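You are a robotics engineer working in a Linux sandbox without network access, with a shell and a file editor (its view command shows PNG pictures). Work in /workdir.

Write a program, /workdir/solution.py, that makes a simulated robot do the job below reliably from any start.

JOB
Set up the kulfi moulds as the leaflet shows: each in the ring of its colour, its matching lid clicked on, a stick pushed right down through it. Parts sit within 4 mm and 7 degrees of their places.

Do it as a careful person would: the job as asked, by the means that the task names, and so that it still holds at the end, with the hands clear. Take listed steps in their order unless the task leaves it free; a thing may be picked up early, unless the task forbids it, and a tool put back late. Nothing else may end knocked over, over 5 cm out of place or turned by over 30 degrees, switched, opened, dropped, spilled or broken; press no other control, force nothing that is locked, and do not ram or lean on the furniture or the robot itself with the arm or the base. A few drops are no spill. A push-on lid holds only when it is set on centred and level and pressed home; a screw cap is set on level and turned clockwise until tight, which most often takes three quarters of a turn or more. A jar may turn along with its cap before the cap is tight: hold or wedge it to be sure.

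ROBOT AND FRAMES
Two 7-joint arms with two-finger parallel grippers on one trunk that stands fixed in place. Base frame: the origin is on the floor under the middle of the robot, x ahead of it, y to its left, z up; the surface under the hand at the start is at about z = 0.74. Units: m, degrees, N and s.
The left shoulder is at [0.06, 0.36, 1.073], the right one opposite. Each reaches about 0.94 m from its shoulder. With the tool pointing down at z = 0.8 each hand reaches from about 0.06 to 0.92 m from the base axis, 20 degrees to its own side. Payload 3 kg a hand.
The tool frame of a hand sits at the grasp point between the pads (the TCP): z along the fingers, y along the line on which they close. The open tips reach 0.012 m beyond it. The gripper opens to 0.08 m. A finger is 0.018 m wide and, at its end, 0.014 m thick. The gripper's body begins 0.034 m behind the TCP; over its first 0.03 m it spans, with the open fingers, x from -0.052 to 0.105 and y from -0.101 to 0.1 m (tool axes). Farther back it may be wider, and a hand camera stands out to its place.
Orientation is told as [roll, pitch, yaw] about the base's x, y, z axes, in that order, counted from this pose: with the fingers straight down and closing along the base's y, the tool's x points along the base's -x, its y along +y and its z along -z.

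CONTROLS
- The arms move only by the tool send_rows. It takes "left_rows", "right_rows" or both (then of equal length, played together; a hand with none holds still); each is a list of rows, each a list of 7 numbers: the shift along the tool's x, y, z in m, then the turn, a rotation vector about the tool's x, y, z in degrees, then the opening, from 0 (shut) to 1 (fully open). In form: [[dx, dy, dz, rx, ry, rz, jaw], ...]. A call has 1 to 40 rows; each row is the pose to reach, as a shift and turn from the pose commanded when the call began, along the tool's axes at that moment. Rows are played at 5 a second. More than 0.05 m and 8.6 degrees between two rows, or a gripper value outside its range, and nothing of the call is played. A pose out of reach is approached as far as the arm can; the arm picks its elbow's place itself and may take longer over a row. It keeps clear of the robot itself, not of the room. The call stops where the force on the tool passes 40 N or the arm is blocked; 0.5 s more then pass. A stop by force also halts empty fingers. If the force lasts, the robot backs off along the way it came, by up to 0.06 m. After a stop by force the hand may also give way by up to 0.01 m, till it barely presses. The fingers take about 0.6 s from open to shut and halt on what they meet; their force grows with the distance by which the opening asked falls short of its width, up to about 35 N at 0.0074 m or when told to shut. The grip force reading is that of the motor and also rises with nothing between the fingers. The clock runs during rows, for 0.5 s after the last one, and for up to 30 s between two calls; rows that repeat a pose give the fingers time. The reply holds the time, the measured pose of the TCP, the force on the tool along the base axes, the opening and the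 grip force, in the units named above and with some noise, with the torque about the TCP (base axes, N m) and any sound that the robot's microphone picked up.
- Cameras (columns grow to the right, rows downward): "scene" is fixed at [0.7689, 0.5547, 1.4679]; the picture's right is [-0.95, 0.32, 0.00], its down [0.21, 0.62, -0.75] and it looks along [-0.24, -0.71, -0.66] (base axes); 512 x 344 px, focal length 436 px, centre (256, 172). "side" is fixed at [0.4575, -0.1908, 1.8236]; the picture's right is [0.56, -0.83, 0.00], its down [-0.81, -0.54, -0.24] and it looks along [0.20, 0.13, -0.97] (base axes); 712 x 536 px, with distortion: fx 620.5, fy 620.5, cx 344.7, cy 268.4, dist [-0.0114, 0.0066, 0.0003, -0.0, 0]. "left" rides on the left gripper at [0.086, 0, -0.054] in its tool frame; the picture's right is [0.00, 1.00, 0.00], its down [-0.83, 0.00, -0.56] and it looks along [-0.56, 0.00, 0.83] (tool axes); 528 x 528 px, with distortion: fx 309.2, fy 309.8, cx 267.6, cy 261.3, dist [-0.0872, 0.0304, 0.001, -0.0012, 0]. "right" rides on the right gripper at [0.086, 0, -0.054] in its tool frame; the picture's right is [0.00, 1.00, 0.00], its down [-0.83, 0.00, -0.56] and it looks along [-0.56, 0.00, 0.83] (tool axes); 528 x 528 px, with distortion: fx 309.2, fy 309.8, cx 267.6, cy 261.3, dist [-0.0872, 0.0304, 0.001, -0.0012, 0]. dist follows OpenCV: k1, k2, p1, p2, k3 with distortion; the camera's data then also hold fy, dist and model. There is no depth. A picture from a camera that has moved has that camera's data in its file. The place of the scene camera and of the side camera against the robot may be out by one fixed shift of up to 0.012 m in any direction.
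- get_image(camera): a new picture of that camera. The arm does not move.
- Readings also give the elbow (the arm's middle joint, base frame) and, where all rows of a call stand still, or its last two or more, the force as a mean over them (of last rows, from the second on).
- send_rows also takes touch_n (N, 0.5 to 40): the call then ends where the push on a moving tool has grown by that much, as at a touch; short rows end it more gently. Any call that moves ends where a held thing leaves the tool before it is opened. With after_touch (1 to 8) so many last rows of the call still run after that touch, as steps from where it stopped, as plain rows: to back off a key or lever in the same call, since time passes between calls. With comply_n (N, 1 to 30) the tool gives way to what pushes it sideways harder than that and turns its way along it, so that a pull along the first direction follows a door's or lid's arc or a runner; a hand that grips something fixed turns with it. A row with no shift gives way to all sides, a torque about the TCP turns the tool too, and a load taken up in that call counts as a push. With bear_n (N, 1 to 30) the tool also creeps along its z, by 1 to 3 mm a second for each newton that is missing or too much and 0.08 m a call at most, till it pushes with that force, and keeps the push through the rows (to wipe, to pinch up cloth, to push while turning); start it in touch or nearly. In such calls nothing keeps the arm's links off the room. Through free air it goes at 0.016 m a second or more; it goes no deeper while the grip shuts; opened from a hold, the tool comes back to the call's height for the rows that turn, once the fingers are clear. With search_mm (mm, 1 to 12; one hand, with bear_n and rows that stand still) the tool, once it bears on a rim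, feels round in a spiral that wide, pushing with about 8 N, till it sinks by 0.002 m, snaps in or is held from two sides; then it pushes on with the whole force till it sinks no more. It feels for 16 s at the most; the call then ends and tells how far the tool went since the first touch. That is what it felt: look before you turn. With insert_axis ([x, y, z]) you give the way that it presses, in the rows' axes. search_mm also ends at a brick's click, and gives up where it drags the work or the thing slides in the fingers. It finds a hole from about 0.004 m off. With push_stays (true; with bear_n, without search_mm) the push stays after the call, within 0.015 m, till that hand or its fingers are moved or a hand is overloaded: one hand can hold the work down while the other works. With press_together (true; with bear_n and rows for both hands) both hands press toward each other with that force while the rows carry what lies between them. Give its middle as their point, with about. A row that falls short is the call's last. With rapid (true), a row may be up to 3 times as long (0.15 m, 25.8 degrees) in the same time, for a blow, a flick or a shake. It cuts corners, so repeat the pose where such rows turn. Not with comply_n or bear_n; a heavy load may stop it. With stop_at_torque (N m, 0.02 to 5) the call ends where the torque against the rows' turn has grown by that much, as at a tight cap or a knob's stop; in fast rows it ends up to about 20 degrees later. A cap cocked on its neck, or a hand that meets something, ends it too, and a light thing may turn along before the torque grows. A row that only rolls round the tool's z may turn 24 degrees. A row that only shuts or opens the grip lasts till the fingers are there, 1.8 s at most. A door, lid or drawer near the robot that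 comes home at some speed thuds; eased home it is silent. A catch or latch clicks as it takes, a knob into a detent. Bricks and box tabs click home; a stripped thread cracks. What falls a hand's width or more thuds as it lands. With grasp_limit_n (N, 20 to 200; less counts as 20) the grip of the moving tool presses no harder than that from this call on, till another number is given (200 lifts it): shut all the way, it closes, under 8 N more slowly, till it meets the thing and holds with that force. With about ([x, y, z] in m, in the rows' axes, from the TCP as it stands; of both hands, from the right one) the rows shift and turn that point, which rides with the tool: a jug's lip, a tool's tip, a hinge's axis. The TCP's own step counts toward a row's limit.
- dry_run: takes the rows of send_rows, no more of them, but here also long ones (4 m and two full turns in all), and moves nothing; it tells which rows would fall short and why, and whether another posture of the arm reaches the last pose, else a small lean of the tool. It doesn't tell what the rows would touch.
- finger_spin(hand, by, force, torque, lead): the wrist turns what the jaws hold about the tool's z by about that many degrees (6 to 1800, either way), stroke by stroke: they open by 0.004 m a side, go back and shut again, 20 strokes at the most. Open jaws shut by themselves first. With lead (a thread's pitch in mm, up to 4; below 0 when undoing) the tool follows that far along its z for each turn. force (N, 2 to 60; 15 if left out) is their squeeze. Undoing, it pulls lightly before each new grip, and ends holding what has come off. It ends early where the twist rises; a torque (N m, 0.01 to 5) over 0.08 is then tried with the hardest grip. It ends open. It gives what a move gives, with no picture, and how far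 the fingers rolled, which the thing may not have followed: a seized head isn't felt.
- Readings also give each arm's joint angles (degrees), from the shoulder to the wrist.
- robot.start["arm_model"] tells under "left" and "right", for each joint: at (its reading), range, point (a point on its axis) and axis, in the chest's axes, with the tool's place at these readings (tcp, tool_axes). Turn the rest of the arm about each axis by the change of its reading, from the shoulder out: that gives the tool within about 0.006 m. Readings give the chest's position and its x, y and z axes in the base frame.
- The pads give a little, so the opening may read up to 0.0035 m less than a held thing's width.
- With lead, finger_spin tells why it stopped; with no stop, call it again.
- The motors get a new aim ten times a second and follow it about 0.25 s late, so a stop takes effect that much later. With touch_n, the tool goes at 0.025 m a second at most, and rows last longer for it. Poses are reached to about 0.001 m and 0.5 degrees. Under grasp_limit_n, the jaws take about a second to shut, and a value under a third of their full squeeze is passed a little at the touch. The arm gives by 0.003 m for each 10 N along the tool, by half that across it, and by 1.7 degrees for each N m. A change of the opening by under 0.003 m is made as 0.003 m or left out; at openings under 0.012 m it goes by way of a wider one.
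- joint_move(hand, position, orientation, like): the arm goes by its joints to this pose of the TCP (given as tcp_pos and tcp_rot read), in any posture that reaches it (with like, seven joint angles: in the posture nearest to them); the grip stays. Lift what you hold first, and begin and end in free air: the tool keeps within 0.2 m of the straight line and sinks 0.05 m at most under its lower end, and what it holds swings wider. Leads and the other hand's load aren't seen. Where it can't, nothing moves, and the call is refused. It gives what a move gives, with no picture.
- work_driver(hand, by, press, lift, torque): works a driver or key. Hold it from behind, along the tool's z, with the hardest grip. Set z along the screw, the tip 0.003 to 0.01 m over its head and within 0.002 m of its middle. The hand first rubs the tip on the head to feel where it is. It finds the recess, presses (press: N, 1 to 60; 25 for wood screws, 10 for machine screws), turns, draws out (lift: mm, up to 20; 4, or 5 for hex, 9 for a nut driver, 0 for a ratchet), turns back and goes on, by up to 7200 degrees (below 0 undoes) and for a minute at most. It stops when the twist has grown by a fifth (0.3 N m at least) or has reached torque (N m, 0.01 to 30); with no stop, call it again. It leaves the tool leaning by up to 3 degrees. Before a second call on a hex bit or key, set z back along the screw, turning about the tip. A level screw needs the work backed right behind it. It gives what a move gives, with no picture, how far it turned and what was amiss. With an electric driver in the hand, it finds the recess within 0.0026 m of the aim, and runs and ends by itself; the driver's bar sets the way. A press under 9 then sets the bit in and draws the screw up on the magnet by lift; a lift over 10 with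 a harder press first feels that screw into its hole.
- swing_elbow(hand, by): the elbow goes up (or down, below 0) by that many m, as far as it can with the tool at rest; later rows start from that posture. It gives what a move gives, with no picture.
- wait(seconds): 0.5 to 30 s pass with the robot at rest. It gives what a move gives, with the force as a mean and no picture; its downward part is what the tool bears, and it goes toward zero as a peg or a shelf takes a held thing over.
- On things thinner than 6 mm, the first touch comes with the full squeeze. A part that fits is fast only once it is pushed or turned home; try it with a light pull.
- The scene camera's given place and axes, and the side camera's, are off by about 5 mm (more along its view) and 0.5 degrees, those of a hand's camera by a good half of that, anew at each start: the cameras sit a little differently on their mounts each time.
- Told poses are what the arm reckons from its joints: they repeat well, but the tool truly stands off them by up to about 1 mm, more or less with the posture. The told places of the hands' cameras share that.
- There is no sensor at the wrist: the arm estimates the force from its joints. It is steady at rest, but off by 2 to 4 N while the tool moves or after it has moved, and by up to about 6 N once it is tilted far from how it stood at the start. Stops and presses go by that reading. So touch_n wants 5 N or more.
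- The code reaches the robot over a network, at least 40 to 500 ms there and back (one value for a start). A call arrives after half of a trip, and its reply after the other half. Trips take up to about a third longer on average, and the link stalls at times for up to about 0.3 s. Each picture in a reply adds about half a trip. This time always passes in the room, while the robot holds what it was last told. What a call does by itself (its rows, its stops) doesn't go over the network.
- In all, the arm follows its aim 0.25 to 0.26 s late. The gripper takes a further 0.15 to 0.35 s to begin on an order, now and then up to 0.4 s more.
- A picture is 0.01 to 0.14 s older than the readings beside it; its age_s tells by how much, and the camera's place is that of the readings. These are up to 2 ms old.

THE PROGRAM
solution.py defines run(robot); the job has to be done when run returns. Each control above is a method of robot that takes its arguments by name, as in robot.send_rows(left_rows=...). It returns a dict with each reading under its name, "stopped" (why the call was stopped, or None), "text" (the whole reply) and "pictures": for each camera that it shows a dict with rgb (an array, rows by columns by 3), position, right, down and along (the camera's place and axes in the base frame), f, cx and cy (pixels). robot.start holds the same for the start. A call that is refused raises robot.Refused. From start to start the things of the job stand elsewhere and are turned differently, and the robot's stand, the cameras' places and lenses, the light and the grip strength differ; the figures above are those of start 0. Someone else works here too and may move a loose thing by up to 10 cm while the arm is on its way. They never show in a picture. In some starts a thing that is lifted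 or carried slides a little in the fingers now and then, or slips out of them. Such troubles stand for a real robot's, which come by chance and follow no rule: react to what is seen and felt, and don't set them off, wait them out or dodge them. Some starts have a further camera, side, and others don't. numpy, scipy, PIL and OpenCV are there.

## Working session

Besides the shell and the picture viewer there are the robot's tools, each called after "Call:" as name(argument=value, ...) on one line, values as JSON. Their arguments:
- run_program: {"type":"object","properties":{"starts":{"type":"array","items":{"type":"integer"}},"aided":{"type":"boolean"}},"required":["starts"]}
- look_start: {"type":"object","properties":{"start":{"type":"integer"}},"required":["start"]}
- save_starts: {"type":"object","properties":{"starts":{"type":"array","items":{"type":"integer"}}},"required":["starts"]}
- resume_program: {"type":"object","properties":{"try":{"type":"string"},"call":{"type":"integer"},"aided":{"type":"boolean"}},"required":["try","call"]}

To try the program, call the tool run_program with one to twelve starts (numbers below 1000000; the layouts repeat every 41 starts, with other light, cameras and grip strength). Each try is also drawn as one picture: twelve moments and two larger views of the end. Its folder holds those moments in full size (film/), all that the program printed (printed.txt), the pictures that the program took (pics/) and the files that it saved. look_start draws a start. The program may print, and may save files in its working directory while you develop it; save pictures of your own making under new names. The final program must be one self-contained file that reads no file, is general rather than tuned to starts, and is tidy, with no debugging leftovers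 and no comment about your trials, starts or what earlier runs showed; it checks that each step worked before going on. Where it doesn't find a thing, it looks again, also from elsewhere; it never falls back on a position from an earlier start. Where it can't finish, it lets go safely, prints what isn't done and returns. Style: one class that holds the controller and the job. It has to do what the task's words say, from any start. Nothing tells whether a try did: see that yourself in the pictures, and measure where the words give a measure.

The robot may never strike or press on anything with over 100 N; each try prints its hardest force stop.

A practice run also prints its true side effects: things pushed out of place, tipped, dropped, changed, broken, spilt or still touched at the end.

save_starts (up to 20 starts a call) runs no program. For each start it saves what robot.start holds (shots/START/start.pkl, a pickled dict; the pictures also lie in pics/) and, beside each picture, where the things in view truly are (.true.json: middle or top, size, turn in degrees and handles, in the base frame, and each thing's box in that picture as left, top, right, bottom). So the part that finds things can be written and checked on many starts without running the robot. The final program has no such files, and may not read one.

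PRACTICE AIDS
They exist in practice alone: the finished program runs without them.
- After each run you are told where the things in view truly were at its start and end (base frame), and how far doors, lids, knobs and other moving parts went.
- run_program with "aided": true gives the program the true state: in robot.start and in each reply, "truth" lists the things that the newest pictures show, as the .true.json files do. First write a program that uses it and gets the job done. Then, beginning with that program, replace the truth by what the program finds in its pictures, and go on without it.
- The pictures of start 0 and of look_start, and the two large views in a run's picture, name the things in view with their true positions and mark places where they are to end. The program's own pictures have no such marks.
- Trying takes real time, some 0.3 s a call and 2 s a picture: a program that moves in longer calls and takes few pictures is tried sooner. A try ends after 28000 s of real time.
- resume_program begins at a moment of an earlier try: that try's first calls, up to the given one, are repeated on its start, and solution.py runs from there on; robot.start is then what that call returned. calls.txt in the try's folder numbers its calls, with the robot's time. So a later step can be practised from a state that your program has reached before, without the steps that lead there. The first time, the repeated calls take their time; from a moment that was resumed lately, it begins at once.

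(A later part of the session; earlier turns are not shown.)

```bash
cd /workdir; f() { sed "s/ring's //; s/the force on the tool//" | cut -c1-200; }; L=runs/014_start33/log.txt; n=$(grep -n "DROPPED yellow ring's stick" $L | cut -d: -f1); sed -n "$n,+70p" $L | grep -v " look" | sed 's/F \[[^]]*\]//' | f | tail -n +6 | head -44
```

```text
 587.7  send r 12 [0.6829, -0.0834, 0.9394] [-54.5, -0.2]  w 0.0796 0.1 q [26.0, 31.0, -2.0, 94.0, 2.0, 55.0, 77.0]    
SEARCHED yellow stick loose [0.7026, -0.088, 0.7883] lean 53 az -178 err [-0.4, 1.0, 0.3] true tilt 53 11s
PLAN yellow stick right BASE depth 0.08 aside 0.0 yaw 2 tilt -14 pitch 113 rev  5.1s
 596.4  send r 9 [0.7075, -0.0889, 0.9139] [2.2, -14.1]  w 0.0219 0.1 q [16.0, 46.0, 8.0, 71.0, -1.0, 76.0, 20.0]    
 597.8  send r 3 [0.7086, -0.0873, 0.8875] [2.0, -13.7]  w 0.0219 0.0 q [16.0, 48.0, 8.0, 72.0, -2.0, 74.0, 21.0]    
SIGHT True support 0.93 yellow stick loose [0.7028, -0.0882, 0.7883] lean 127 az 2 err [-0.2, 0.8, 0.3] true tilt 53
 600.0  send r 5 [0.7125, -0.0861, 0.8398] [2.0, -11.7]  w 0.0219 0.1 q [16.0, 51.0, 8.0, 74.0, -2.0, 66.0, 20.0]    
 600.0 SETBACK the arm fell short
PLAN yellow stick right BASE depth 0.08 aside 0.0 yaw 2 tilt -14 pitch 113   7.0s
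 607.3  send r 2 [0.7086, -0.0874, 0.8528] [2.6, -13.9]  w 0.0219 0.1 q [16.0, 51.0, 8.0, 72.0, -2.0, 71.0, 20.0]    
 607.3 SETBACK the arm fell short
PLAN yellow stick right BASE depth 0.08 aside 0.0 yaw 2 tilt -14 pitch 113   6.4s
 614.8  send r 2 [0.7087, -0.0879, 0.8644] [2.6, -13.8]  w 0.0219 0.0 q [16.0, 50.0, 8.0, 72.0, -2.0, 72.0, 20.0]    
 616.0  send r 2 [0.7087, -0.087, 0.8891] [2.1, -14.3]  w 0.0219 0.0 q [16.0, 48.0, 8.0, 71.0, -1.0, 75.0, 21.0]    
SIGHT True support 0.87 yellow stick loose [0.7028, -0.0881, 0.7884] lean 127 az 2 err [-0.2, 0.9, 0.4] true tilt 53
 618.5  send r 6 [0.7126, -0.0864, 0.8398] [2.6, -11.5]  w 0.0219 0.0 q [16.0, 51.0, 8.0, 74.0, -2.0, 66.0, 20.0]    
 618.5 SETBACK the arm fell short
PLAN yellow stick right BASE depth 0.08 aside 0.0 yaw 2 tilt -14 pitch 113   8.6s
 626.2  send r 2 [0.7097, -0.0878, 0.8519] [2.6, -13.7]  w 0.0219 0.0 q [16.0, 51.0, 8.0, 72.0, -2.0, 71.0, 20.0]    
 626.2 SETBACK the arm fell short
PLAN yellow stick right BASE depth 0.08 aside 0.0 yaw 2 tilt -14 pitch 113   6.2s
 633.6  send r 2 [0.7094, -0.0878, 0.8646] [2.6, -13.8]  w 0.0219 0.1 q [16.0, 50.0, 8.0, 72.0, -2.0, 72.0, 20.0]    
 634.8  send r 2 [0.7085, -0.0881, 0.888] [2.1, -14.2]  w 0.0219 0.1 q [16.0, 48.0, 8.0, 71.0, -1.0, 74.0, 20.0]    
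SIGHT True support 0.90 yellow stick loose [0.7029, -0.0879, 0.7883] lean 127 az 2 err [-0.1, 1.1, 0.3] true tilt 53
 637.1  send r 5 [0.7082, -0.0862, 0.8323] [2.3, -12.4]  w 0.0219 0.1 q [17.0, 52.0, 7.0, 74.0, -2.0, 66.0, 20.0]    
SIGHT True support 0.94 yellow stick loose [0.7031, -0.088, 0.7885] lean 127 az 2 err [0.1, 1.0, 0.5] true tilt 53
 639.5  send r 27 [0.7075, -0.0852, 0.826] [2.5, -11.1]  w 0.0219 0.1 q [17.0, 51.0, 7.0, 76.0, -2.0, 64.0, 21.0]  7.0 STOP stopped in row 6 (right hand):  changed by as much as was asked; the command
 641.6  send r 6 [0.7082, -0.0854, 0.8658] [2.4, -11.7]  w 0.0219 0.0 q [17.0, 48.0, 7.0, 75.0, -2.0, 68.0, 21.0]    
 641.6 SETBACK the hand met something on its way to the yellow stick
PLAN yellow stick right BASE depth 0.08 aside 0.0 yaw 2 tilt -14 pitch 113   6.2s
 648.7  send r 2 [0.7085, -0.0885, 0.8881] [2.5, -14.1]  w 0.0219 0.1 q [16.0, 48.0, 8.0, 71.0, -1.0, 74.0, 20.0]    
SIGHT True support 0.95 yellow stick loose [0.703, -0.0879, 0.7883] lean 127 az 3 err [0.0, 1.1, 0.3] true tilt 53
 651.0  send r 5 [0.7087, -0.0851, 0.8331] [2.7, -12.2]  w 0.0219 0.0 q [17.0, 52.0, 7.0, 74.0, -2.0, 66.0, 20.0]    
 651.0 SETBACK the arm fell short
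PLAN yellow stick right BASE depth 0.08 aside 0.0 yaw 3 tilt -14 pitch 113   6.5s
 658.7  send r 3 [0.7105, -0.087, 0.8593] [2.3, -14.0]  w 0.0219 0.0 q [17.0, 51.0, 7.0, 71.0, -1.0, 72.0, 20.0]    
 658.7 SETBACK the arm fell short
PLAN yellow stick right BASE depth 0.08 aside 0.0 yaw 3 tilt -14 pitch 113   6.5s
 666.4  send r 2 [0.7103, -0.0873, 0.8641] [2.3, -13.9]  w 0.0219 0.1 q [16.0, 50.0, 8.0, 71.0, -1.0, 72.0, 20.0]    
 667.5  send r 2 [0.7085, -0.0874, 0.8889] [2.3, -13.9]  w 0.0219 0.0 q [16.0, 48.0, 8.0, 72.0, -1.0, 74.0, 20.0]    
SIGHT True support 0.92 yellow stick loose [0.7043, -0.0882, 0.7886] lean 126 az 2 err [1.3, 0.8, 0.6] true tilt 53
 670.0  send r 6 [0.7092, -0.0856, 0.8331] [3.0, -12.1]  w 0.0219 0.0 q [17.0, 52.0, 7.0, 74.0, -2.0, 66.0, 20.0]    
 670.0 SETBACK the arm fell short
PLAN yellow stick right BASE depth 0.07 aside 0.0 yaw 2 tilt -21 pitch 105   5.8s
```

```bash
cd /workdir; ls; ls src tools; wc -l src/*.py; cat tools/build.sh; cat src/a_head.py
```

```text
clean.py
pics
runs
shots
solution.py
src
src_v1
src_v2
start0
tools
view
src:
a_head.py
b_see.py
c_move.py
d_job.py
y_exp.py
y_inject.py
z_debug.py

tools:
base.py
build.sh
cam.py
crops.py
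e0.npy
layouts.pkl
looks.py
m1.py
m2.py
m3.py
off.py
sheet.py
stickf.py
summ.sh
t1.py
t2.py
t3.py
t_drag.py
t_gap.py
t_gap2.py
t_grip.py
t_lean.py
t_loc.py
t_slide.py
t_slide2.py
t_slide3.py
t_slide4.py
t_stick.py
t_tip.py
t_tip2.py
t_tip3.py
t_tumble.py
t_x.py
t_y.py
tilted.py
tplan.py
tr.py
vis.py
  662 src/a_head.py
  280 src/b_see.py
  317 src/c_move.py
  467 src/d_job.py
   30 src/y_exp.py
   35 src/y_inject.py
  109 src/z_debug.py
 1900 total
#!/bin/bash
cd /workdir
cat src/a_head.py src/b_see.py src/c_move.py src/d_job.py > clean.py
if [ "$1" = clean ]; then cp clean.py solution.py; else cat clean.py src/z_debug.py $1 > solution.py; fi
python3 -m pyflakes clean.py 2>/dev/null; python3 -c "import ast;ast.parse(open('solution.py').read())"; wc -l clean.py
"""Sets up the kulfi moulds: moulds into their rings, lids clicked on, sticks pushed down.

Parts are found by fitting their outlines to the hand cameras' pictures. A hand pose is
[x, y, z, yaw, tilt]: the fingers always close along a level line, and a tilt about that line
extends the reach. Lengths are in metres and angles in degrees.
"""
import functools
import itertools
from types import SimpleNamespace

import cv2
import numpy as np
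from scipy.optimize import linear_sum_assignment
from scipy.spatial.transform import Rotation

HANDS = ("left", "right")
UP = np.array([0.0, 0.0, 1.0])
TOOL_DOWN = np.diag([-1.0, 1.0, -1.0])

TABLE = 0.74
BOARD = TABLE + 0.009
PLATE = BOARD + 0.049
WORK_SPACE = np.array([[0.28, -0.80, TABLE - 0.012], [1.00, 0.80, PLATE + 0.11]])

# The leaflet fills the far row of rings and then the near one, each from right to left.
RING_PITCH, RING_RADIUS = 0.068, 0.031
RING_SLOTS = RING_PITCH * np.array([[row, column] for row in (0.5, -0.5) for column in (-1, 0, 1)])
RACK_HALF_SIZE = (0.071, 0.109)
FLOOR = [0.0, 0.0, 0.0, 2.0, 2.0, 0.0, 0.0]

# pieces: convex solids of revolution as (radius, height) profiles; mouth: the opening's edge;
# seat: the foot's height in the rack, and entered: one that it only gets under if it is in its
# opening; hover: the foot's height over that opening for the first look, and rise: the hand's way
# down from there. A part is held by its top end, or by its base when it has fallen over.
# depths: how far the fingers may cover it from that end; width: its width there;
# opening, release: the fingers' opening for taking it and for letting go.
SHAPES = {
    "mould": SimpleNamespace(
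        pieces=[[(0.0145, 0.0), (0.022, 0.066), (0.022, 0.075)]], mouth=(0.0205, 0.075),
        radius=0.022, length=0.075, seat=PLATE - 0.043, entered=PLATE - 0.040, hover=0.045, rise=0.09, squeeze=20,
        top=SimpleNamespace(depths=[0.024], width=0.043, opening=0.064, release=0.056),
        base=SimpleNamespace(depths=[0.037, 0.027], width=0.035, opening=0.066, release=0.056)),
    "lid": SimpleNamespace(
        pieces=[[(0.025, 0.0), (0.025, 0.0105), (0.024, 0.0118)], [(0.007, 0.0118), (0.007, 0.0253)]],
        mouth=(0.005, 0.0253),
        radius=0.025, length=0.0253, seat=PLATE + 0.0228, entered=PLATE + 0.0275, hover=0.065, rise=0.075, squeeze=200,
        top=SimpleNamespace(depths=[0.0115], width=0.014, opening=0.036, release=0.030),
        base=SimpleNamespace(depths=[0.009], width=0.049, opening=0.070, release=0.066)),
    "stick": SimpleNamespace(
        pieces=[[(0.0025, 0.0), (0.0025, 0.125)]], mouth=None,
        radius=0.0025, length=0.125, seat=PLATE - 0.040, entered=PLATE + 0.046, hover=0.045, rise=0.135, squeeze=200,
        top=SimpleNamespace(depths=[0.027], width=0.005, opening=0.022, release=0.020),
        base=SimpleNamespace(depths=[0.07, 0.055, 0.08, 0.04, 0.025], width=0.005, opening=0.022, release=0.022)),
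}
HOLDER_HEIGHT = 0.025

FULL_OPENING = 0.08
FINGERTIP = 0.012
ARM_GIVE = 0.0005
SPARE_REACH = 0.007
TRAVEL_GAP = 0.018
HOVER, LOW_HOVER = 0.10, 0.04
MEETING_POINT = np.array([0.47, 0.0, 0.95])
YAWS = np.arange(-240.0, 241.0, 10.0)
TILTS = (0.0, 7.0, -7.0, 14.0, -14.0, 21.0, -21.0, 28.0, -28.0)
SEARCH_OFFSETS = [(x, y) for x in (0.12, -0.10) for y in (-0.5, -0.25, 0.0, 0.25, 0.5)]
HAND_OVER_COST, DETOUR_COST = 6.0, 12.0
MAX_STEPS = 24

# Hue range and least saturation, after balancing the picture on the wooden board.
HUES = {"purple": (-100, -38, 0.2), "pink": (-30, 14, 0.17), "red": (-6, 18, 0.35),
        "yellow": (37, 58, 0.57), "green": (85, 150, 0.17), "blue": (205, 245, 0.25),
        "bamboo": (24, 46, 0.36)}
COLOURS = [colour for colour in HUES if colour != "bamboo"]
WOOD_RGB = np.array([1.26, 1.0, 0.70])


def changed(thing, **fields):
    """A copy of a namespace with some fields replaced."""
    return SimpleNamespace(**{**vars(thing), **fields})


def other_hand(hand):
    return HANDS[1 - HANDS.index(hand)]


def unit(vectors):
    return vectors / np.maximum(np.linalg.norm(vectors, axis=-1, keepdims=True), 1e-12)


def turned(rotation_vector):
    return cv2.Rodrigues(np.asarray(rotation_vector, float))[0]


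def heading(yaw):
    """The level unit vector at a yaw."""
    return np.array([np.cos(np.radians(yaw)), np.sin(np.radians(yaw)), 0.0])


def tool_axes(pose):
    """The tool's axes as columns; a positive tilt swings the fingertips along the heading."""
    return turned(np.radians(pose[3]) * UP) @ turned([0.0, -np.radians(pose[4]), 0.0]) @ TOOL_DOWN


def shifted(pose, vector):
    return pose + np.append(vector, [0.0, 0.0])


def bearing(vector):
    return np.degrees(np.arctan2(vector[1], vector[0]))


def lean(axis):
    """Degrees between an axis and the vertical."""
    return np.degrees(np.arccos(np.clip(axis[2], -1.0, 1.0)))


def pitch(axis):
    """The tilt at which a hand holds upright an axis that is given in its tool frame."""
    return (np.degrees(np.arctan2(-axis[0], -axis[2])) + 140.0) % 360.0 - 140.0


def middle(part):
    return part.foot + part.axis * SHAPES[part.kind].length / 2.0


def lowest(part):
    return np.vstack(solids(part))[:, 2].min()


def reversed_part(part):
    return changed(part, foot=2.0 * middle(part) - part.foot, axis=-part.axis)


def directions(count):
    """Unit vectors spread evenly over all directions."""
    heights, angles = np.linspace(1.0, -1.0, count), np.pi * (3.0 - np.sqrt(5.0)) * np.arange(count)
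    radii = np.sqrt(1.0 - heights ** 2)
    return np.column_stack([radii * np.cos(angles), radii * np.sin(angles), heights])


def crosswise(axis):
    """Two unit vectors square to an axis and to each other."""
    first = unit(np.cross(axis, [1.0, 0.0, 0.0] if abs(axis[0]) < 0.8 else UP))
    return np.array([first, np.cross(axis, first)])


def circle(centre, axis, radius, count=48):
    angles = np.linspace(0.0, 2.0 * np.pi, count, endpoint=False)
    return centre + radius * np.column_stack([np.cos(angles), np.sin(angles)]) @ crosswise(axis)


def solid_points(kind, foot, axis, count=48):
    """Points on the edge circles of a part, one array for each convex piece."""
    return [np.vstack([circle(foot + height * axis, axis, radius, count) for radius, height in piece])
            for piece in SHAPES[kind].pieces]


def solids(part, count=24):
    return solid_points(part.kind, part.foot, part.axis, count)


def finger_boxes(opening):
    """Both fingers as (low, high) boxes in the tool frame."""
    half = opening / 2.0
    sections = [(0.009, 0.0, 0.0145, -0.007, 0.012), (0.0095, 0.006, 0.020, -0.016, -0.007),
                (0.0105, 0.008, 0.027, -0.040, -0.016)]
    return [((-x, side * (half + inner), top), (x, side * (half + outer), tip))
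            for side in (-1, 1) for x, inner, outer, top, tip in sections]


def hand_points(opening):
    """Points on the fingers, body, cable box, camera and wrist, in the tool frame."""
    boxes = [(box, 0.005) for box in finger_boxes(opening)] + [
        (((-0.024, -0.103, -0.100), (0.024, 0.103, -0.034)), 0.010),
        (((-0.054, -0.020, -0.090), (-0.025, 0.020, -0.042)), 0.010),
        (((0.068, -0.022, -0.085), (0.110, 0.022, -0.044)), 0.010),
        (((0.025, -0.008, -0.070), (0.070, 0.008, -0.062)), 0.010),
        (((-0.090, -0.090, -0.115), (0.090, 0.090, -0.115)), 0.020)]
    points = []
    for (low, high), spacing in boxes:
        ticks = [np.linspace(a, b, int(np.ceil(abs(b - a) / spacing)) + 1) for a, b in zip(low, high)]
        grid = np.array(list(itertools.product(*ticks)))
        points.append(grid[np.isclose(grid[:, 0], low[0]) | np.isclose(grid[:, 0], high[0])
                           | np.isclose(grid[:, 2], high[2])])
    return np.vstack(points)


def finger_lead(axis):
    """How far the fingertips reach from the TCP along an axis that is given in the tool frame."""
    return FINGERTIP * abs(axis[2]) + 0.009 * abs(axis[0])


def grasp_pose(part, grasp):
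    """The pose in which the fingers cover a part to the grasp's depth, clear of what it lies on."""
    shape, pose = SHAPES[part.kind], np.array([0.0, 0.0, 0.0, grasp.yaw, grasp.tilt])
    lead = finger_lead(part.axis @ tool_axes(pose))
    if grasp.hold is shape.top:
        return shifted(pose, part.foot + (shape.length - grasp.depth + lead) * part.axis)
    pose[:3] = part.foot + (grasp.depth - lead) * part.axis + 0.004 * (UP - part.axis[2] * part.axis)
    pose[2] = max(pose[2], lowest(part) + finger_lead(UP @ tool_axes(pose)))
    return shifted(pose, grasp.aside * heading(grasp.yaw + 90.0))


def grasp_opening(grasp):
    return grasp.hold.opening + 2.0 * abs(grasp.aside)


def pinched(part, position, axes):
    """A part's foot and axis, in the tool frame, once the closing fingers have lined it up."""
    covered = (position - part.foot) @ part.axis
    nearest, axis = np.array([part.foot + covered * part.axis - position, part.axis]) @ axes * [1.0, 0.0, 1.0]
    return nearest - covered * unit(axis), unit(axis)


def carried(part, grip, position, axes):
    """A part as it lies in a tool with some pose."""
    return changed(part, foot=position + axes @ grip[0], axis=axes @ grip[1])


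def way_out(part, grasp):
    """The direction from which the fingers come at a part."""
    return part.axis if grasp.hold is SHAPES[part.kind].top else UP


def clears_palm(part, grasp):
    pose = grasp_pose(part, grasp)
    return ((np.vstack(solids(part, 8)) - pose[:3]) @ tool_axes(pose)[:, 2]).min() > -0.028


def pressing_spots(part):
    """Places on the upper side of a fallen part."""
    if part.kind == "lid":
        points = np.vstack(solids(part))
        return [points[points[:, 2] > points[:, 2].max() - 0.002].mean(axis=0)]
    radii, heights = np.array(SHAPES[part.kind].pieces[0]).T
    return [part.foot + height * part.axis + np.interp(height, heights, radii) * unit(UP - part.axis[2] * part.axis)
            for height in np.linspace(0.08, 0.92, 4) * heights[-1]]


def top_grip(kind, angle):
    """The foot and axis, in the tool frame, of a part held by its top end at a pitch."""
    shape, axis = SHAPES[kind], UP @ tool_axes([0.0, 0.0, 0.0, 0.0, angle])
    return -(shape.length - shape.top.depths[0] + finger_lead(axis)) * axis, axis


def holding_pose(grip, foot, yaw):
    """The pose that holds a gripped part upright with its foot at a place."""
    pose = np.array([0.0, 0.0, 0.0, yaw, pitch(grip[1])])
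    return shifted(pose, foot - tool_axes(pose) @ grip[0])


def columns(part):
    """Rounded upright boxes that enclose a part's pieces."""
    found = []
    for piece in SHAPES[part.kind].pieces:
        radii, heights = np.array(piece).T
        centre, half = part.foot + part.axis * (heights[0] + heights[-1]) / 2.0, part.axis * np.ptp(heights) / 2.0
        top = centre[2] + abs(half[2]) + radii.max() * np.linalg.norm(part.axis[:2])
        found.append([*centre[:2], bearing(half), np.linalg.norm(half[:2]), 0.0, radii.max(), top])
    return found


def column_offsets(points, boxes):
    """How far each point lies beside and above each of some rounded upright boxes.

    A column is [x, y, yaw, half length, half width, corner radius, top].
    """
    x, y, yaw, half_length, half_width, radius, top = np.array(boxes).T
    dx, dy = points[:, 0, None] - x, points[:, 1, None] - y
    cos, sin = np.cos(np.radians(yaw)), np.sin(np.radians(yaw))
    beside = np.hypot(np.maximum(np.abs(dx * cos + dy * sin) - half_length, 0.0),
                      np.maximum(np.abs(dy * cos - dx * sin) - half_width, 0.0)) - radius
    return beside, points[:, 2, None] - top


def clearance(part, boxes, shift=0.0):
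    """The gap between a shifted part and some columns, or less than zero by how deep it is in them."""
    centre, spokes = middle(part) + shift, np.vstack(solids(part, 12)) - middle(part)
    points = np.vstack([centre + share * spokes for share in np.linspace(0.1, 1.0, 7)])
    return np.maximum(*column_offsets(points, boxes)).min()


def project(view, points):
    """Pixel places of points in the base frame."""
    local = (points - view.position) @ view.axes
    depth = np.maximum(local[..., 2], 1e-3)
    x, y = np.clip(local[..., 0] / depth, -2.0, 2.0), np.clip(local[..., 1] / depth, -2.0, 2.0)
    k1, k2, p1, p2, k3 = view.distortion
    r2 = x * x + y * y
    gain = 1.0 + r2 * (k1 + r2 * (k2 + r2 * k3))
    return view.centre + view.focal * np.stack([x * gain + 2 * p1 * x * y + p2 * (r2 + 2 * x * x),
                                                y * gain + p1 * (r2 + 2 * y * y) + 2 * p2 * x * y], -1)


def ray(view, pixel):
    flat = ((np.asarray(pixel, float) - view.centre) / view.focal).reshape(1, 1, 2)
    return unit(view.axes @ np.append(cv2.undistortPoints(flat, np.eye(3), view.distortion), 1.0))


def on_plane(view, pixel, height):
    """Where a pixel's ray meets the level plane at a height."""
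    along = ray(view, pixel)
    return view.position + along * (height - view.position[2]) / min(along[2], -1e-3)


def triangulate(sightings):
    """The point nearest to the rays of some (view, pixel) pairs, and by how much they miss it."""
    across = np.array([np.eye(3) - np.outer(ray(*sighting), ray(*sighting)) for sighting in sightings])
    eyes = np.array([view.position for view, _ in sightings])
    point = np.linalg.lstsq(np.vstack(across), np.einsum("kij,kj->ki", across, eyes).ravel(), rcond=None)[0]
    return point, np.linalg.norm(np.einsum("kij,kj->ki", across, point - eyes), axis=1).max()


def in_work_space(point):
    return np.all((WORK_SPACE[0] < point) & (point < WORK_SPACE[1]))


def sample(image, pixels, outside=0.0):
    """Interpolates an image at an array of pixel places."""
    grid = np.atleast_2d(pixels).astype(np.float32)
    grid = grid.reshape(grid.shape[0], -1, 2)
    values = cv2.remap(image, grid, None, cv2.INTER_LINEAR, borderValue=outside)
    return values.reshape(pixels.shape[:-1] + image.shape[2:])


def painted(view, point_sets, grow=0):
    """A mask of the picture's pixels that some convex point sets cover."""
< truncated lines 403-445 >
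...eturnPoints=False).ravel()]
             for solid in solid_points(kind, foot, axis)]
    spacing, least = (5.0, 0.25) if kind == "stick" else (3.5, 0.0)
    points, normals = [], []
    for hull in hulls:
        ends = np.vstack([hull, hull[:1]])
        steps = np.maximum(np.linalg.norm(np.diff(project(view, ends), axis=0), axis=1) / spacing, least)
        along = np.concatenate([[0.0], np.cumsum(steps)])
        at = np.linspace(0.0, along[-1], int(np.clip(along[-1], 12, 200)), endpoint=False)
        loop = np.stack([np.interp(at, along, ends[:, i]) for i in range(3)], axis=1)
        pixels = project(view, loop)
        shown = np.ones(len(loop), bool)
        for other in hulls:
            if other is not hull:
                shown &= sample(painted(view, [other]), pixels) < 0.1
        points.append(loop[shown])
        normals.append(loop_normals(pixels)[shown])
    return np.vstack(points), np.vstack(normals)


def find_edges(view, pixels, normals, reach, colour):
    """Seeks along each normal the edge where a colour ends, or with no colour where dark ends.

    Returns how far along the normals the edges lie, and how sure each one is.
    """
    offsets = np.arange(-reach - 2.5, reach + 2.6, 0.5)
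    lines = pixels[:, None] + offsets[:, None] * normals[:, None]
    profile = sample(view.features, lines)
    change = profile[:, 4:] - profile[:, :-4]
    strength = np.linalg.norm(change, axis=2) if colour else np.maximum(1.5 * change[..., 2], 0.0)
    score = strength[:, 2:-2] * np.exp(-0.5 * (offsets[4:-4] / reach) ** 2)
    if colour:
        inside = sample(view.masks[colour], lines)
        floor = 0.5 if colour == "bamboo" else 0.2
        score *= floor + np.clip(inside[:, :-8] - inside[:, 8:], 0.0, 1.0)
    around = score.argmax(axis=1)[:, None] + np.arange(5)
    peak = np.take_along_axis(strength, around, axis=1)
    mass = np.maximum(peak - 0.6 * peak.max(axis=1, keepdims=True), 1e-6)
    shift = (mass * offsets[2:-2][around]).sum(axis=1) / mass.sum(axis=1)
    crest = np.maximum(peak[:, 0], peak[:, 4]) < peak.max(axis=1)
    return shift, np.clip((peak[:, 2] - 2.0) / 10.0, 0.0, 1.0) * crest


def fit_edges(marks, spread, reaches):
    """Fits a model's parameters to edges in pictures, by robust Gauss-Newton steps.

    marks(x) lists groups (view, normals, colour, pixels), where pixels(x) places the group's
    marks in the view. spread is each parameter's expected size. Returns the parameters and the
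    share of the visible marks that lie on an edge.
    """
    spread = np.asarray(spread, float)
    x, support = np.zeros(len(spread)), 0.0
    for reach in reaches:
        slopes, shifts, weights = [], [], []
        for view, normals, colour, pixels in marks(x):
            at = pixels(x)
            shown = sample(view.hidden, at, outside=1.0) < 0.1
            if shown.any():
                shift, weight = find_edges(view, at[shown], normals[shown], reach, colour)
                slope = [((pixels(x + 1e-3 * step) - at) * normals).sum(axis=1) for step in np.diag(spread)]
                slopes.append(1e3 * np.array(slope).T[shown])
                shifts.append(shift)
                weights.append(weight)
        if sum(map(len, shifts)) < 10:
            return x, 0.0
        slopes, shifts, weights = np.vstack(slopes), np.concatenate(shifts), np.concatenate(weights)
        step = np.zeros(len(x))
        for scale in np.geomspace(reach, max(0.5, reach / 6.0), 6):
            trust = weights / (1.0 + ((shifts - slopes @ step) / scale) ** 2) ** 2
            step = np.linalg.solve(slopes.T @ (trust[:, None] * slopes) + np.eye(len(x)),
                                   slopes.T @ (trust * shifts) - x / spread)
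        x = x + step * spread
        support = np.mean((np.abs(shifts - slopes @ step) < 1.0) & (weights > 0.15))
    return x, support


def fit_part(views, part, shifts, turns=(), pivot=None, reaches=(8, 4, 2, 2), above=-1.0):
    """Fits a part's outline, letting it shift along and turn about the given vectors.

    Each vector's length is the expected size of that change. Only marks over the height above
    count. Returns the fitted copy, with the share of its outline that was seen as support.
    """
    shape = SHAPES[part.kind]
    pivot = middle(part) if pivot is None else pivot
    twists = np.array([np.append(shift, np.zeros(3)) for shift in shifts]
                      + [np.append(np.zeros(3), turn) for turn in turns])

    def motion(x):
        twist = x @ twists
        return pivot + twist[:3], turned(twist[3:])

    def placed(x):
        origin, turn = motion(x)
        return origin + turn @ (part.foot - pivot), turn @ part.axis

    def group(view, x, points, normals, colour):
        origin, turn = motion(x)
        keep = points[:, 2] > above
        local = (points[keep] - origin) @ turn
        return view, normals[keep], colour, lambda y: project(view, motion(y)[0] + local @ motion(y)[1].T)

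    def marks(x):
        foot, axis = placed(x)
        groups = []
        for view in views:
            groups.append(group(view, x, *outline(view, part.kind, foot, axis), part.colour))
            if shape.mouth:
                centre = foot + shape.mouth[1] * axis
                mouth, eye = circle(centre, axis, shape.mouth[0]), unit(view.position - centre)
                near = (mouth - centre) @ eye > -0.2 * shape.mouth[0]
                if eye @ axis > 0.25:
                    groups.append(group(view, x, mouth[near], loop_normals(project(view, mouth))[near], None))
        return [found for found in groups if len(found[1])]

    x, support = fit_edges(marks, np.ones(len(twists)), reaches)
    foot, axis = placed(x)
    return changed(part, foot=foot, axis=axis, support=support)


def fit_standing_stick(views, stick, spread):
    """Fits a stick that stands in its holder, where it may lean a little."""
    return fit_part(views, stick, spread * np.eye(3)[:2], 0.008 * np.eye(3)[:2],
                    stick.foot + 0.1 * stick.axis, (4, 3, 2, 2), BOARD + HOLDER_HEIGHT + 0.005)


def fit_loose(views, part, spread):
    """Fits a part that is not in the rack; one that stands on the board or table stays on it."""
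    if lean(part.axis) > 8.0 or part.foot[2] > BOARD + 0.0045:
        return fit_part(views, part, np.diag([spread, spread, 0.002]), 0.03 * crosswise(part.axis))
    if part.kind == "stick":
        return fit_standing_stick(views, part, 0.002)
    rough = fit_part(views, changed(part, axis=UP), np.diag([spread, spread, 0.004]))
    sight = rough.foot - np.mean([view.position for view in views], axis=0)
    rough.foot = rough.foot + sight / sight[2] * ((TABLE if rough.foot[2] < BOARD - 0.0035 else BOARD) - rough.foot[2])
    return fit_part(views, rough, 0.002 * np.eye(3)[:2], reaches=(4, 2, 2))


def tint_steps(view, points, span):
    """How much the tint, regardless of shade, changes round each point of a line that runs up the picture."""
    pixels = project(view, points)
    profile = np.mean([sample(view.features, pixels + [side, 0.0]) for side in (-1.5, 0.0, 1.5)], axis=0)
    tint = 60.0 * profile[:, :2] / (profile[:, 2:] + 5.0)
    return np.pad(np.linalg.norm(tint[2 * span:] - tint[:-2 * span], axis=1), span)


def first_peak(places, steps, least):
    """The place of the first step of some strength, or zero if there is none."""
    first = np.argmax(steps > least)
    return places[first + steps[first:first + 8].argmax()] if steps[first] > least else 0.0


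def stick_swing(view, tip):
    """By what angle about the closing line a held stick's visible end lies off a supposed tip."""
    angles = np.arange(-20.0, 20.0, 0.15)
    arm = tip + SHAPES["stick"].radius * view.tool[:, 0] - view.tcp
    points = view.tcp + Rotation.from_rotvec(np.radians(angles)[:, None] * view.tool[:, 1]).apply(arm)
    return first_peak(angles, tint_steps(view, points, 3), 8.0)


def stick_slide(view, stick):
    """How far a held stick has slid down, from where its top end shows, and as far as its tip bears that out."""
    shape, sight = SHAPES["stick"], stick.foot - view.position
    by_tip = (np.radians(stick_swing(view, stick.foot)) * np.linalg.norm(stick.foot - view.tcp)
              * -(sight @ stick.axis) / np.linalg.norm(np.cross(sight, stick.axis)))
    slides = np.arange(np.clip(by_tip + 0.008, 0.008, shape.top.depths[0]), -0.012, -0.0003)
    back = stick.foot - shape.radius * view.tool[:, 0]
    steps = tint_steps(view, back + (shape.length - slides[:, None]) * stick.axis, 4)
    return first_peak(slides, steps, np.clip(0.7 * steps.max(), 6.0, 14.0))


def template(view, part):
    """Masks of the pixels that should show a part's colour, and of those just around it.

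    A standing mould's lower wall and inner bottom are left out, since they mirror other things.
    """
    whole = solids(part)
    inside = painted(view, whole)
    around = painted(view, whole, int(np.clip(0.12 * np.sqrt(inside.sum()), 3, 9))) - painted(view, whole, 1)
    if part.kind == "mould" and lean(part.axis) < 45.0:
        rims = [circle(part.foot + height * part.axis, part.axis, radius, 24)
                for radius, height in ((0.020, 0.05), (0.022, 0.075), (0.013, 0.002))]
        inside = painted(view, [np.vstack(rims[:2])]) * (1.0 - painted(view, rims[2:]))
    return inside, around


def likeness(view, part):
    """How well a mould's or lid's colour fills just its outline, and how much of that shows."""
    points = np.vstack(solids(part))
    view = cropped(view, points, 12)
    inside, around = template(view, part)
    shown, mask = 1.0 - view.hidden, view.masks[part.colour]
    if (inside * shown).sum() < 40 or (around * shown).sum() < 10:
        return 0.0, 0.0
    fill = (mask * inside * shown).sum() / (inside * shown).sum()
    spill = (mask * around * shown).sum() / (around * shown).sum()
    centre = part.foot + SHAPES[part.kind].length * part.axis
    top = shown * painted(view, [circle(centre, part.axis, 0.016)]) > 0
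    shade = np.median(view.value[top]) if top.any() and unit(view.position - centre) @ part.axis > 0.6 else 0.55
    doubt = np.clip(2.0 * (shade - 0.55) * (1.0 if part.kind == "mould" else -1.0), 0.0, 0.3)
    in_frame = painted(view, solids(part)).sum() / cv2.contourArea(cv2.convexHull(np.float32(project(view, points))))
    return fill - 1.5 * spill - doubt, min(in_frame, 1.0) * (inside * shown).sum() / inside.sum()


def agreement(views, part):
    """The mean likeness over the views that show a good deal of the part."""
    scores, shares = np.array([likeness(view, part) for view in views]).T
    weights = np.where(shares > 0.45, shares, 0.0)
    return scores @ weights / (weights.sum() + 0.1)


def patches(view, colour):
    """The pixel centres of the largest patches of a colour that are about a part's size."""
    mask = cv2.morphologyEx(view.masks[colour] * (1.0 - view.hidden), cv2.MORPH_OPEN, np.ones((3, 3)))
    _, _, stats, centres = cv2.connectedComponentsWithStats(mask.astype(np.uint8))
    found = []
    for patch in 1 + np.argsort(-stats[1:, cv2.CC_STAT_AREA])[:8]:
        place = on_plane(view, centres[patch], BOARD + 0.025)
        scale = view.focal[0] / np.linalg.norm(place - view.position)
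        if in_work_space(place) and 3e-4 < stats[patch, cv2.CC_STAT_AREA] / scale ** 2 < 1e-2:
            found.append(centres[patch])
    return found


def stand_on_patch(view, part, pixel):
    """A part standing on the board, where its outline is best filled by a patch of its colour."""
    half = SHAPES[part.kind].length / 2.0
    part = changed(part, foot=on_plane(view, pixel, BOARD + half) - half * UP, axis=UP)
    for _ in range(2):
        inside, around = template(view, part)
        if inside.sum() < 30 or around.sum() < 10:
            break
        x, y, width, height = cv2.boundingRect((inside + around).astype(np.uint8))
        kernel = (inside / inside.sum() - 0.7 * around / around.sum())[y:y + height, x:x + width]
        pad = max(width, height) // 2
        mask = np.pad(np.where(view.hidden > 0, 0.4, view.masks[part.colour]).astype(np.float32), pad,
                      constant_values=0.4)
        scores = cv2.matchTemplate(mask[y:y + height + 2 * pad, x:x + width + 2 * pad],
                                   kernel.astype(np.float32), cv2.TM_CCORR)
        shift = np.array(cv2.minMaxLoc(scores)[3]) - pad
        part.foot = on_plane(view, project(view, middle(part)) + shift, BOARD + half) - half * UP
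    return part


def stick_guesses(views, stick, place):
    """Poses of any attitude, round a place, in which a stick explains thin lines in all views."""
    length = SHAPES["stick"].length
    maps = [np.where(view.hidden > 0, 0.35, cv2.GaussianBlur(thin_lines(view), (0, 0), 1.0)) for view in views]

    def evidence(points):
        return np.array([sample(lines, project(view, points), 0.35) for view, lines in zip(views, maps)])

    across = np.arange(-0.16, 0.16, 0.0025)
    points = np.stack(np.meshgrid(place[0] + across, place[1] + across,
                                  np.arange(TABLE + 0.0025, PLATE + 0.17, 0.0045)), axis=-1)
    votes = evidence(points)
    points = points[(votes.min(axis=0) > 0.3) & (np.sort(votes, axis=0)[-2] > 0.5)]
    if len(points) < 10:
        return
    first, second = points[np.random.default_rng(0).integers(len(points), size=(2, 40000))]
    apart = np.linalg.norm(first - second, axis=1)
    chosen = np.flatnonzero((apart > 0.3 * length) & (apart < length))[:4000]
    if not len(chosen):
        return
    axes = unit(first - second)[chosen]
    axes *= np.where(axes[:, 2:] < 0.0, -1.0, 1.0)
    lines = (first + second)[chosen, None] / 2.0 + axes[:, None] * np.arange(-30, 31)[:, None] * length / 30.0
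    kernel = np.concatenate([np.full(3, -0.06), np.full(31, 1.0 / 31.0), np.full(3, -0.06)])
    scores = np.lib.stride_tricks.sliding_window_view(evidence(lines).mean(axis=0), len(kernel), axis=1) @ kernel
    feet = lines[np.arange(len(lines)), 3 + scores.argmax(axis=1)]
    scores, middles = scores.max(axis=1), feet + axes * length / 2.0
    for _ in range(4):
        best = scores.argmax()
        if scores[best] > 0.4:
            yield changed(stick, foot=feet[best], axis=axes[best])
        scores[np.linalg.norm(middles - middles[best], axis=1) < 0.015] = 0.0


def climb(views, part):
    """Shifts and turns a supposed mould or lid for as long as its agreement grows."""
    best, half = agreement(views, part), SHAPES[part.kind].length / 2.0
    for step in (0.008, 0.008, 0.008, 0.004, 0.004, 0.002):
        for k, sign in itertools.product(range(5), (step, -step)):
            centre = middle(part) + (sign * np.eye(3)[k] if k < 3 else 0.0)
            axis = part.axis if k < 3 else unit(part.axis + 30.0 * sign * crosswise(part.axis)[k - 3])
            trial = changed(part, foot=centre - half * axis, axis=axis)
            score = agreement(views, trial)
            if score > best:
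                best, part = score, trial
    return part
```

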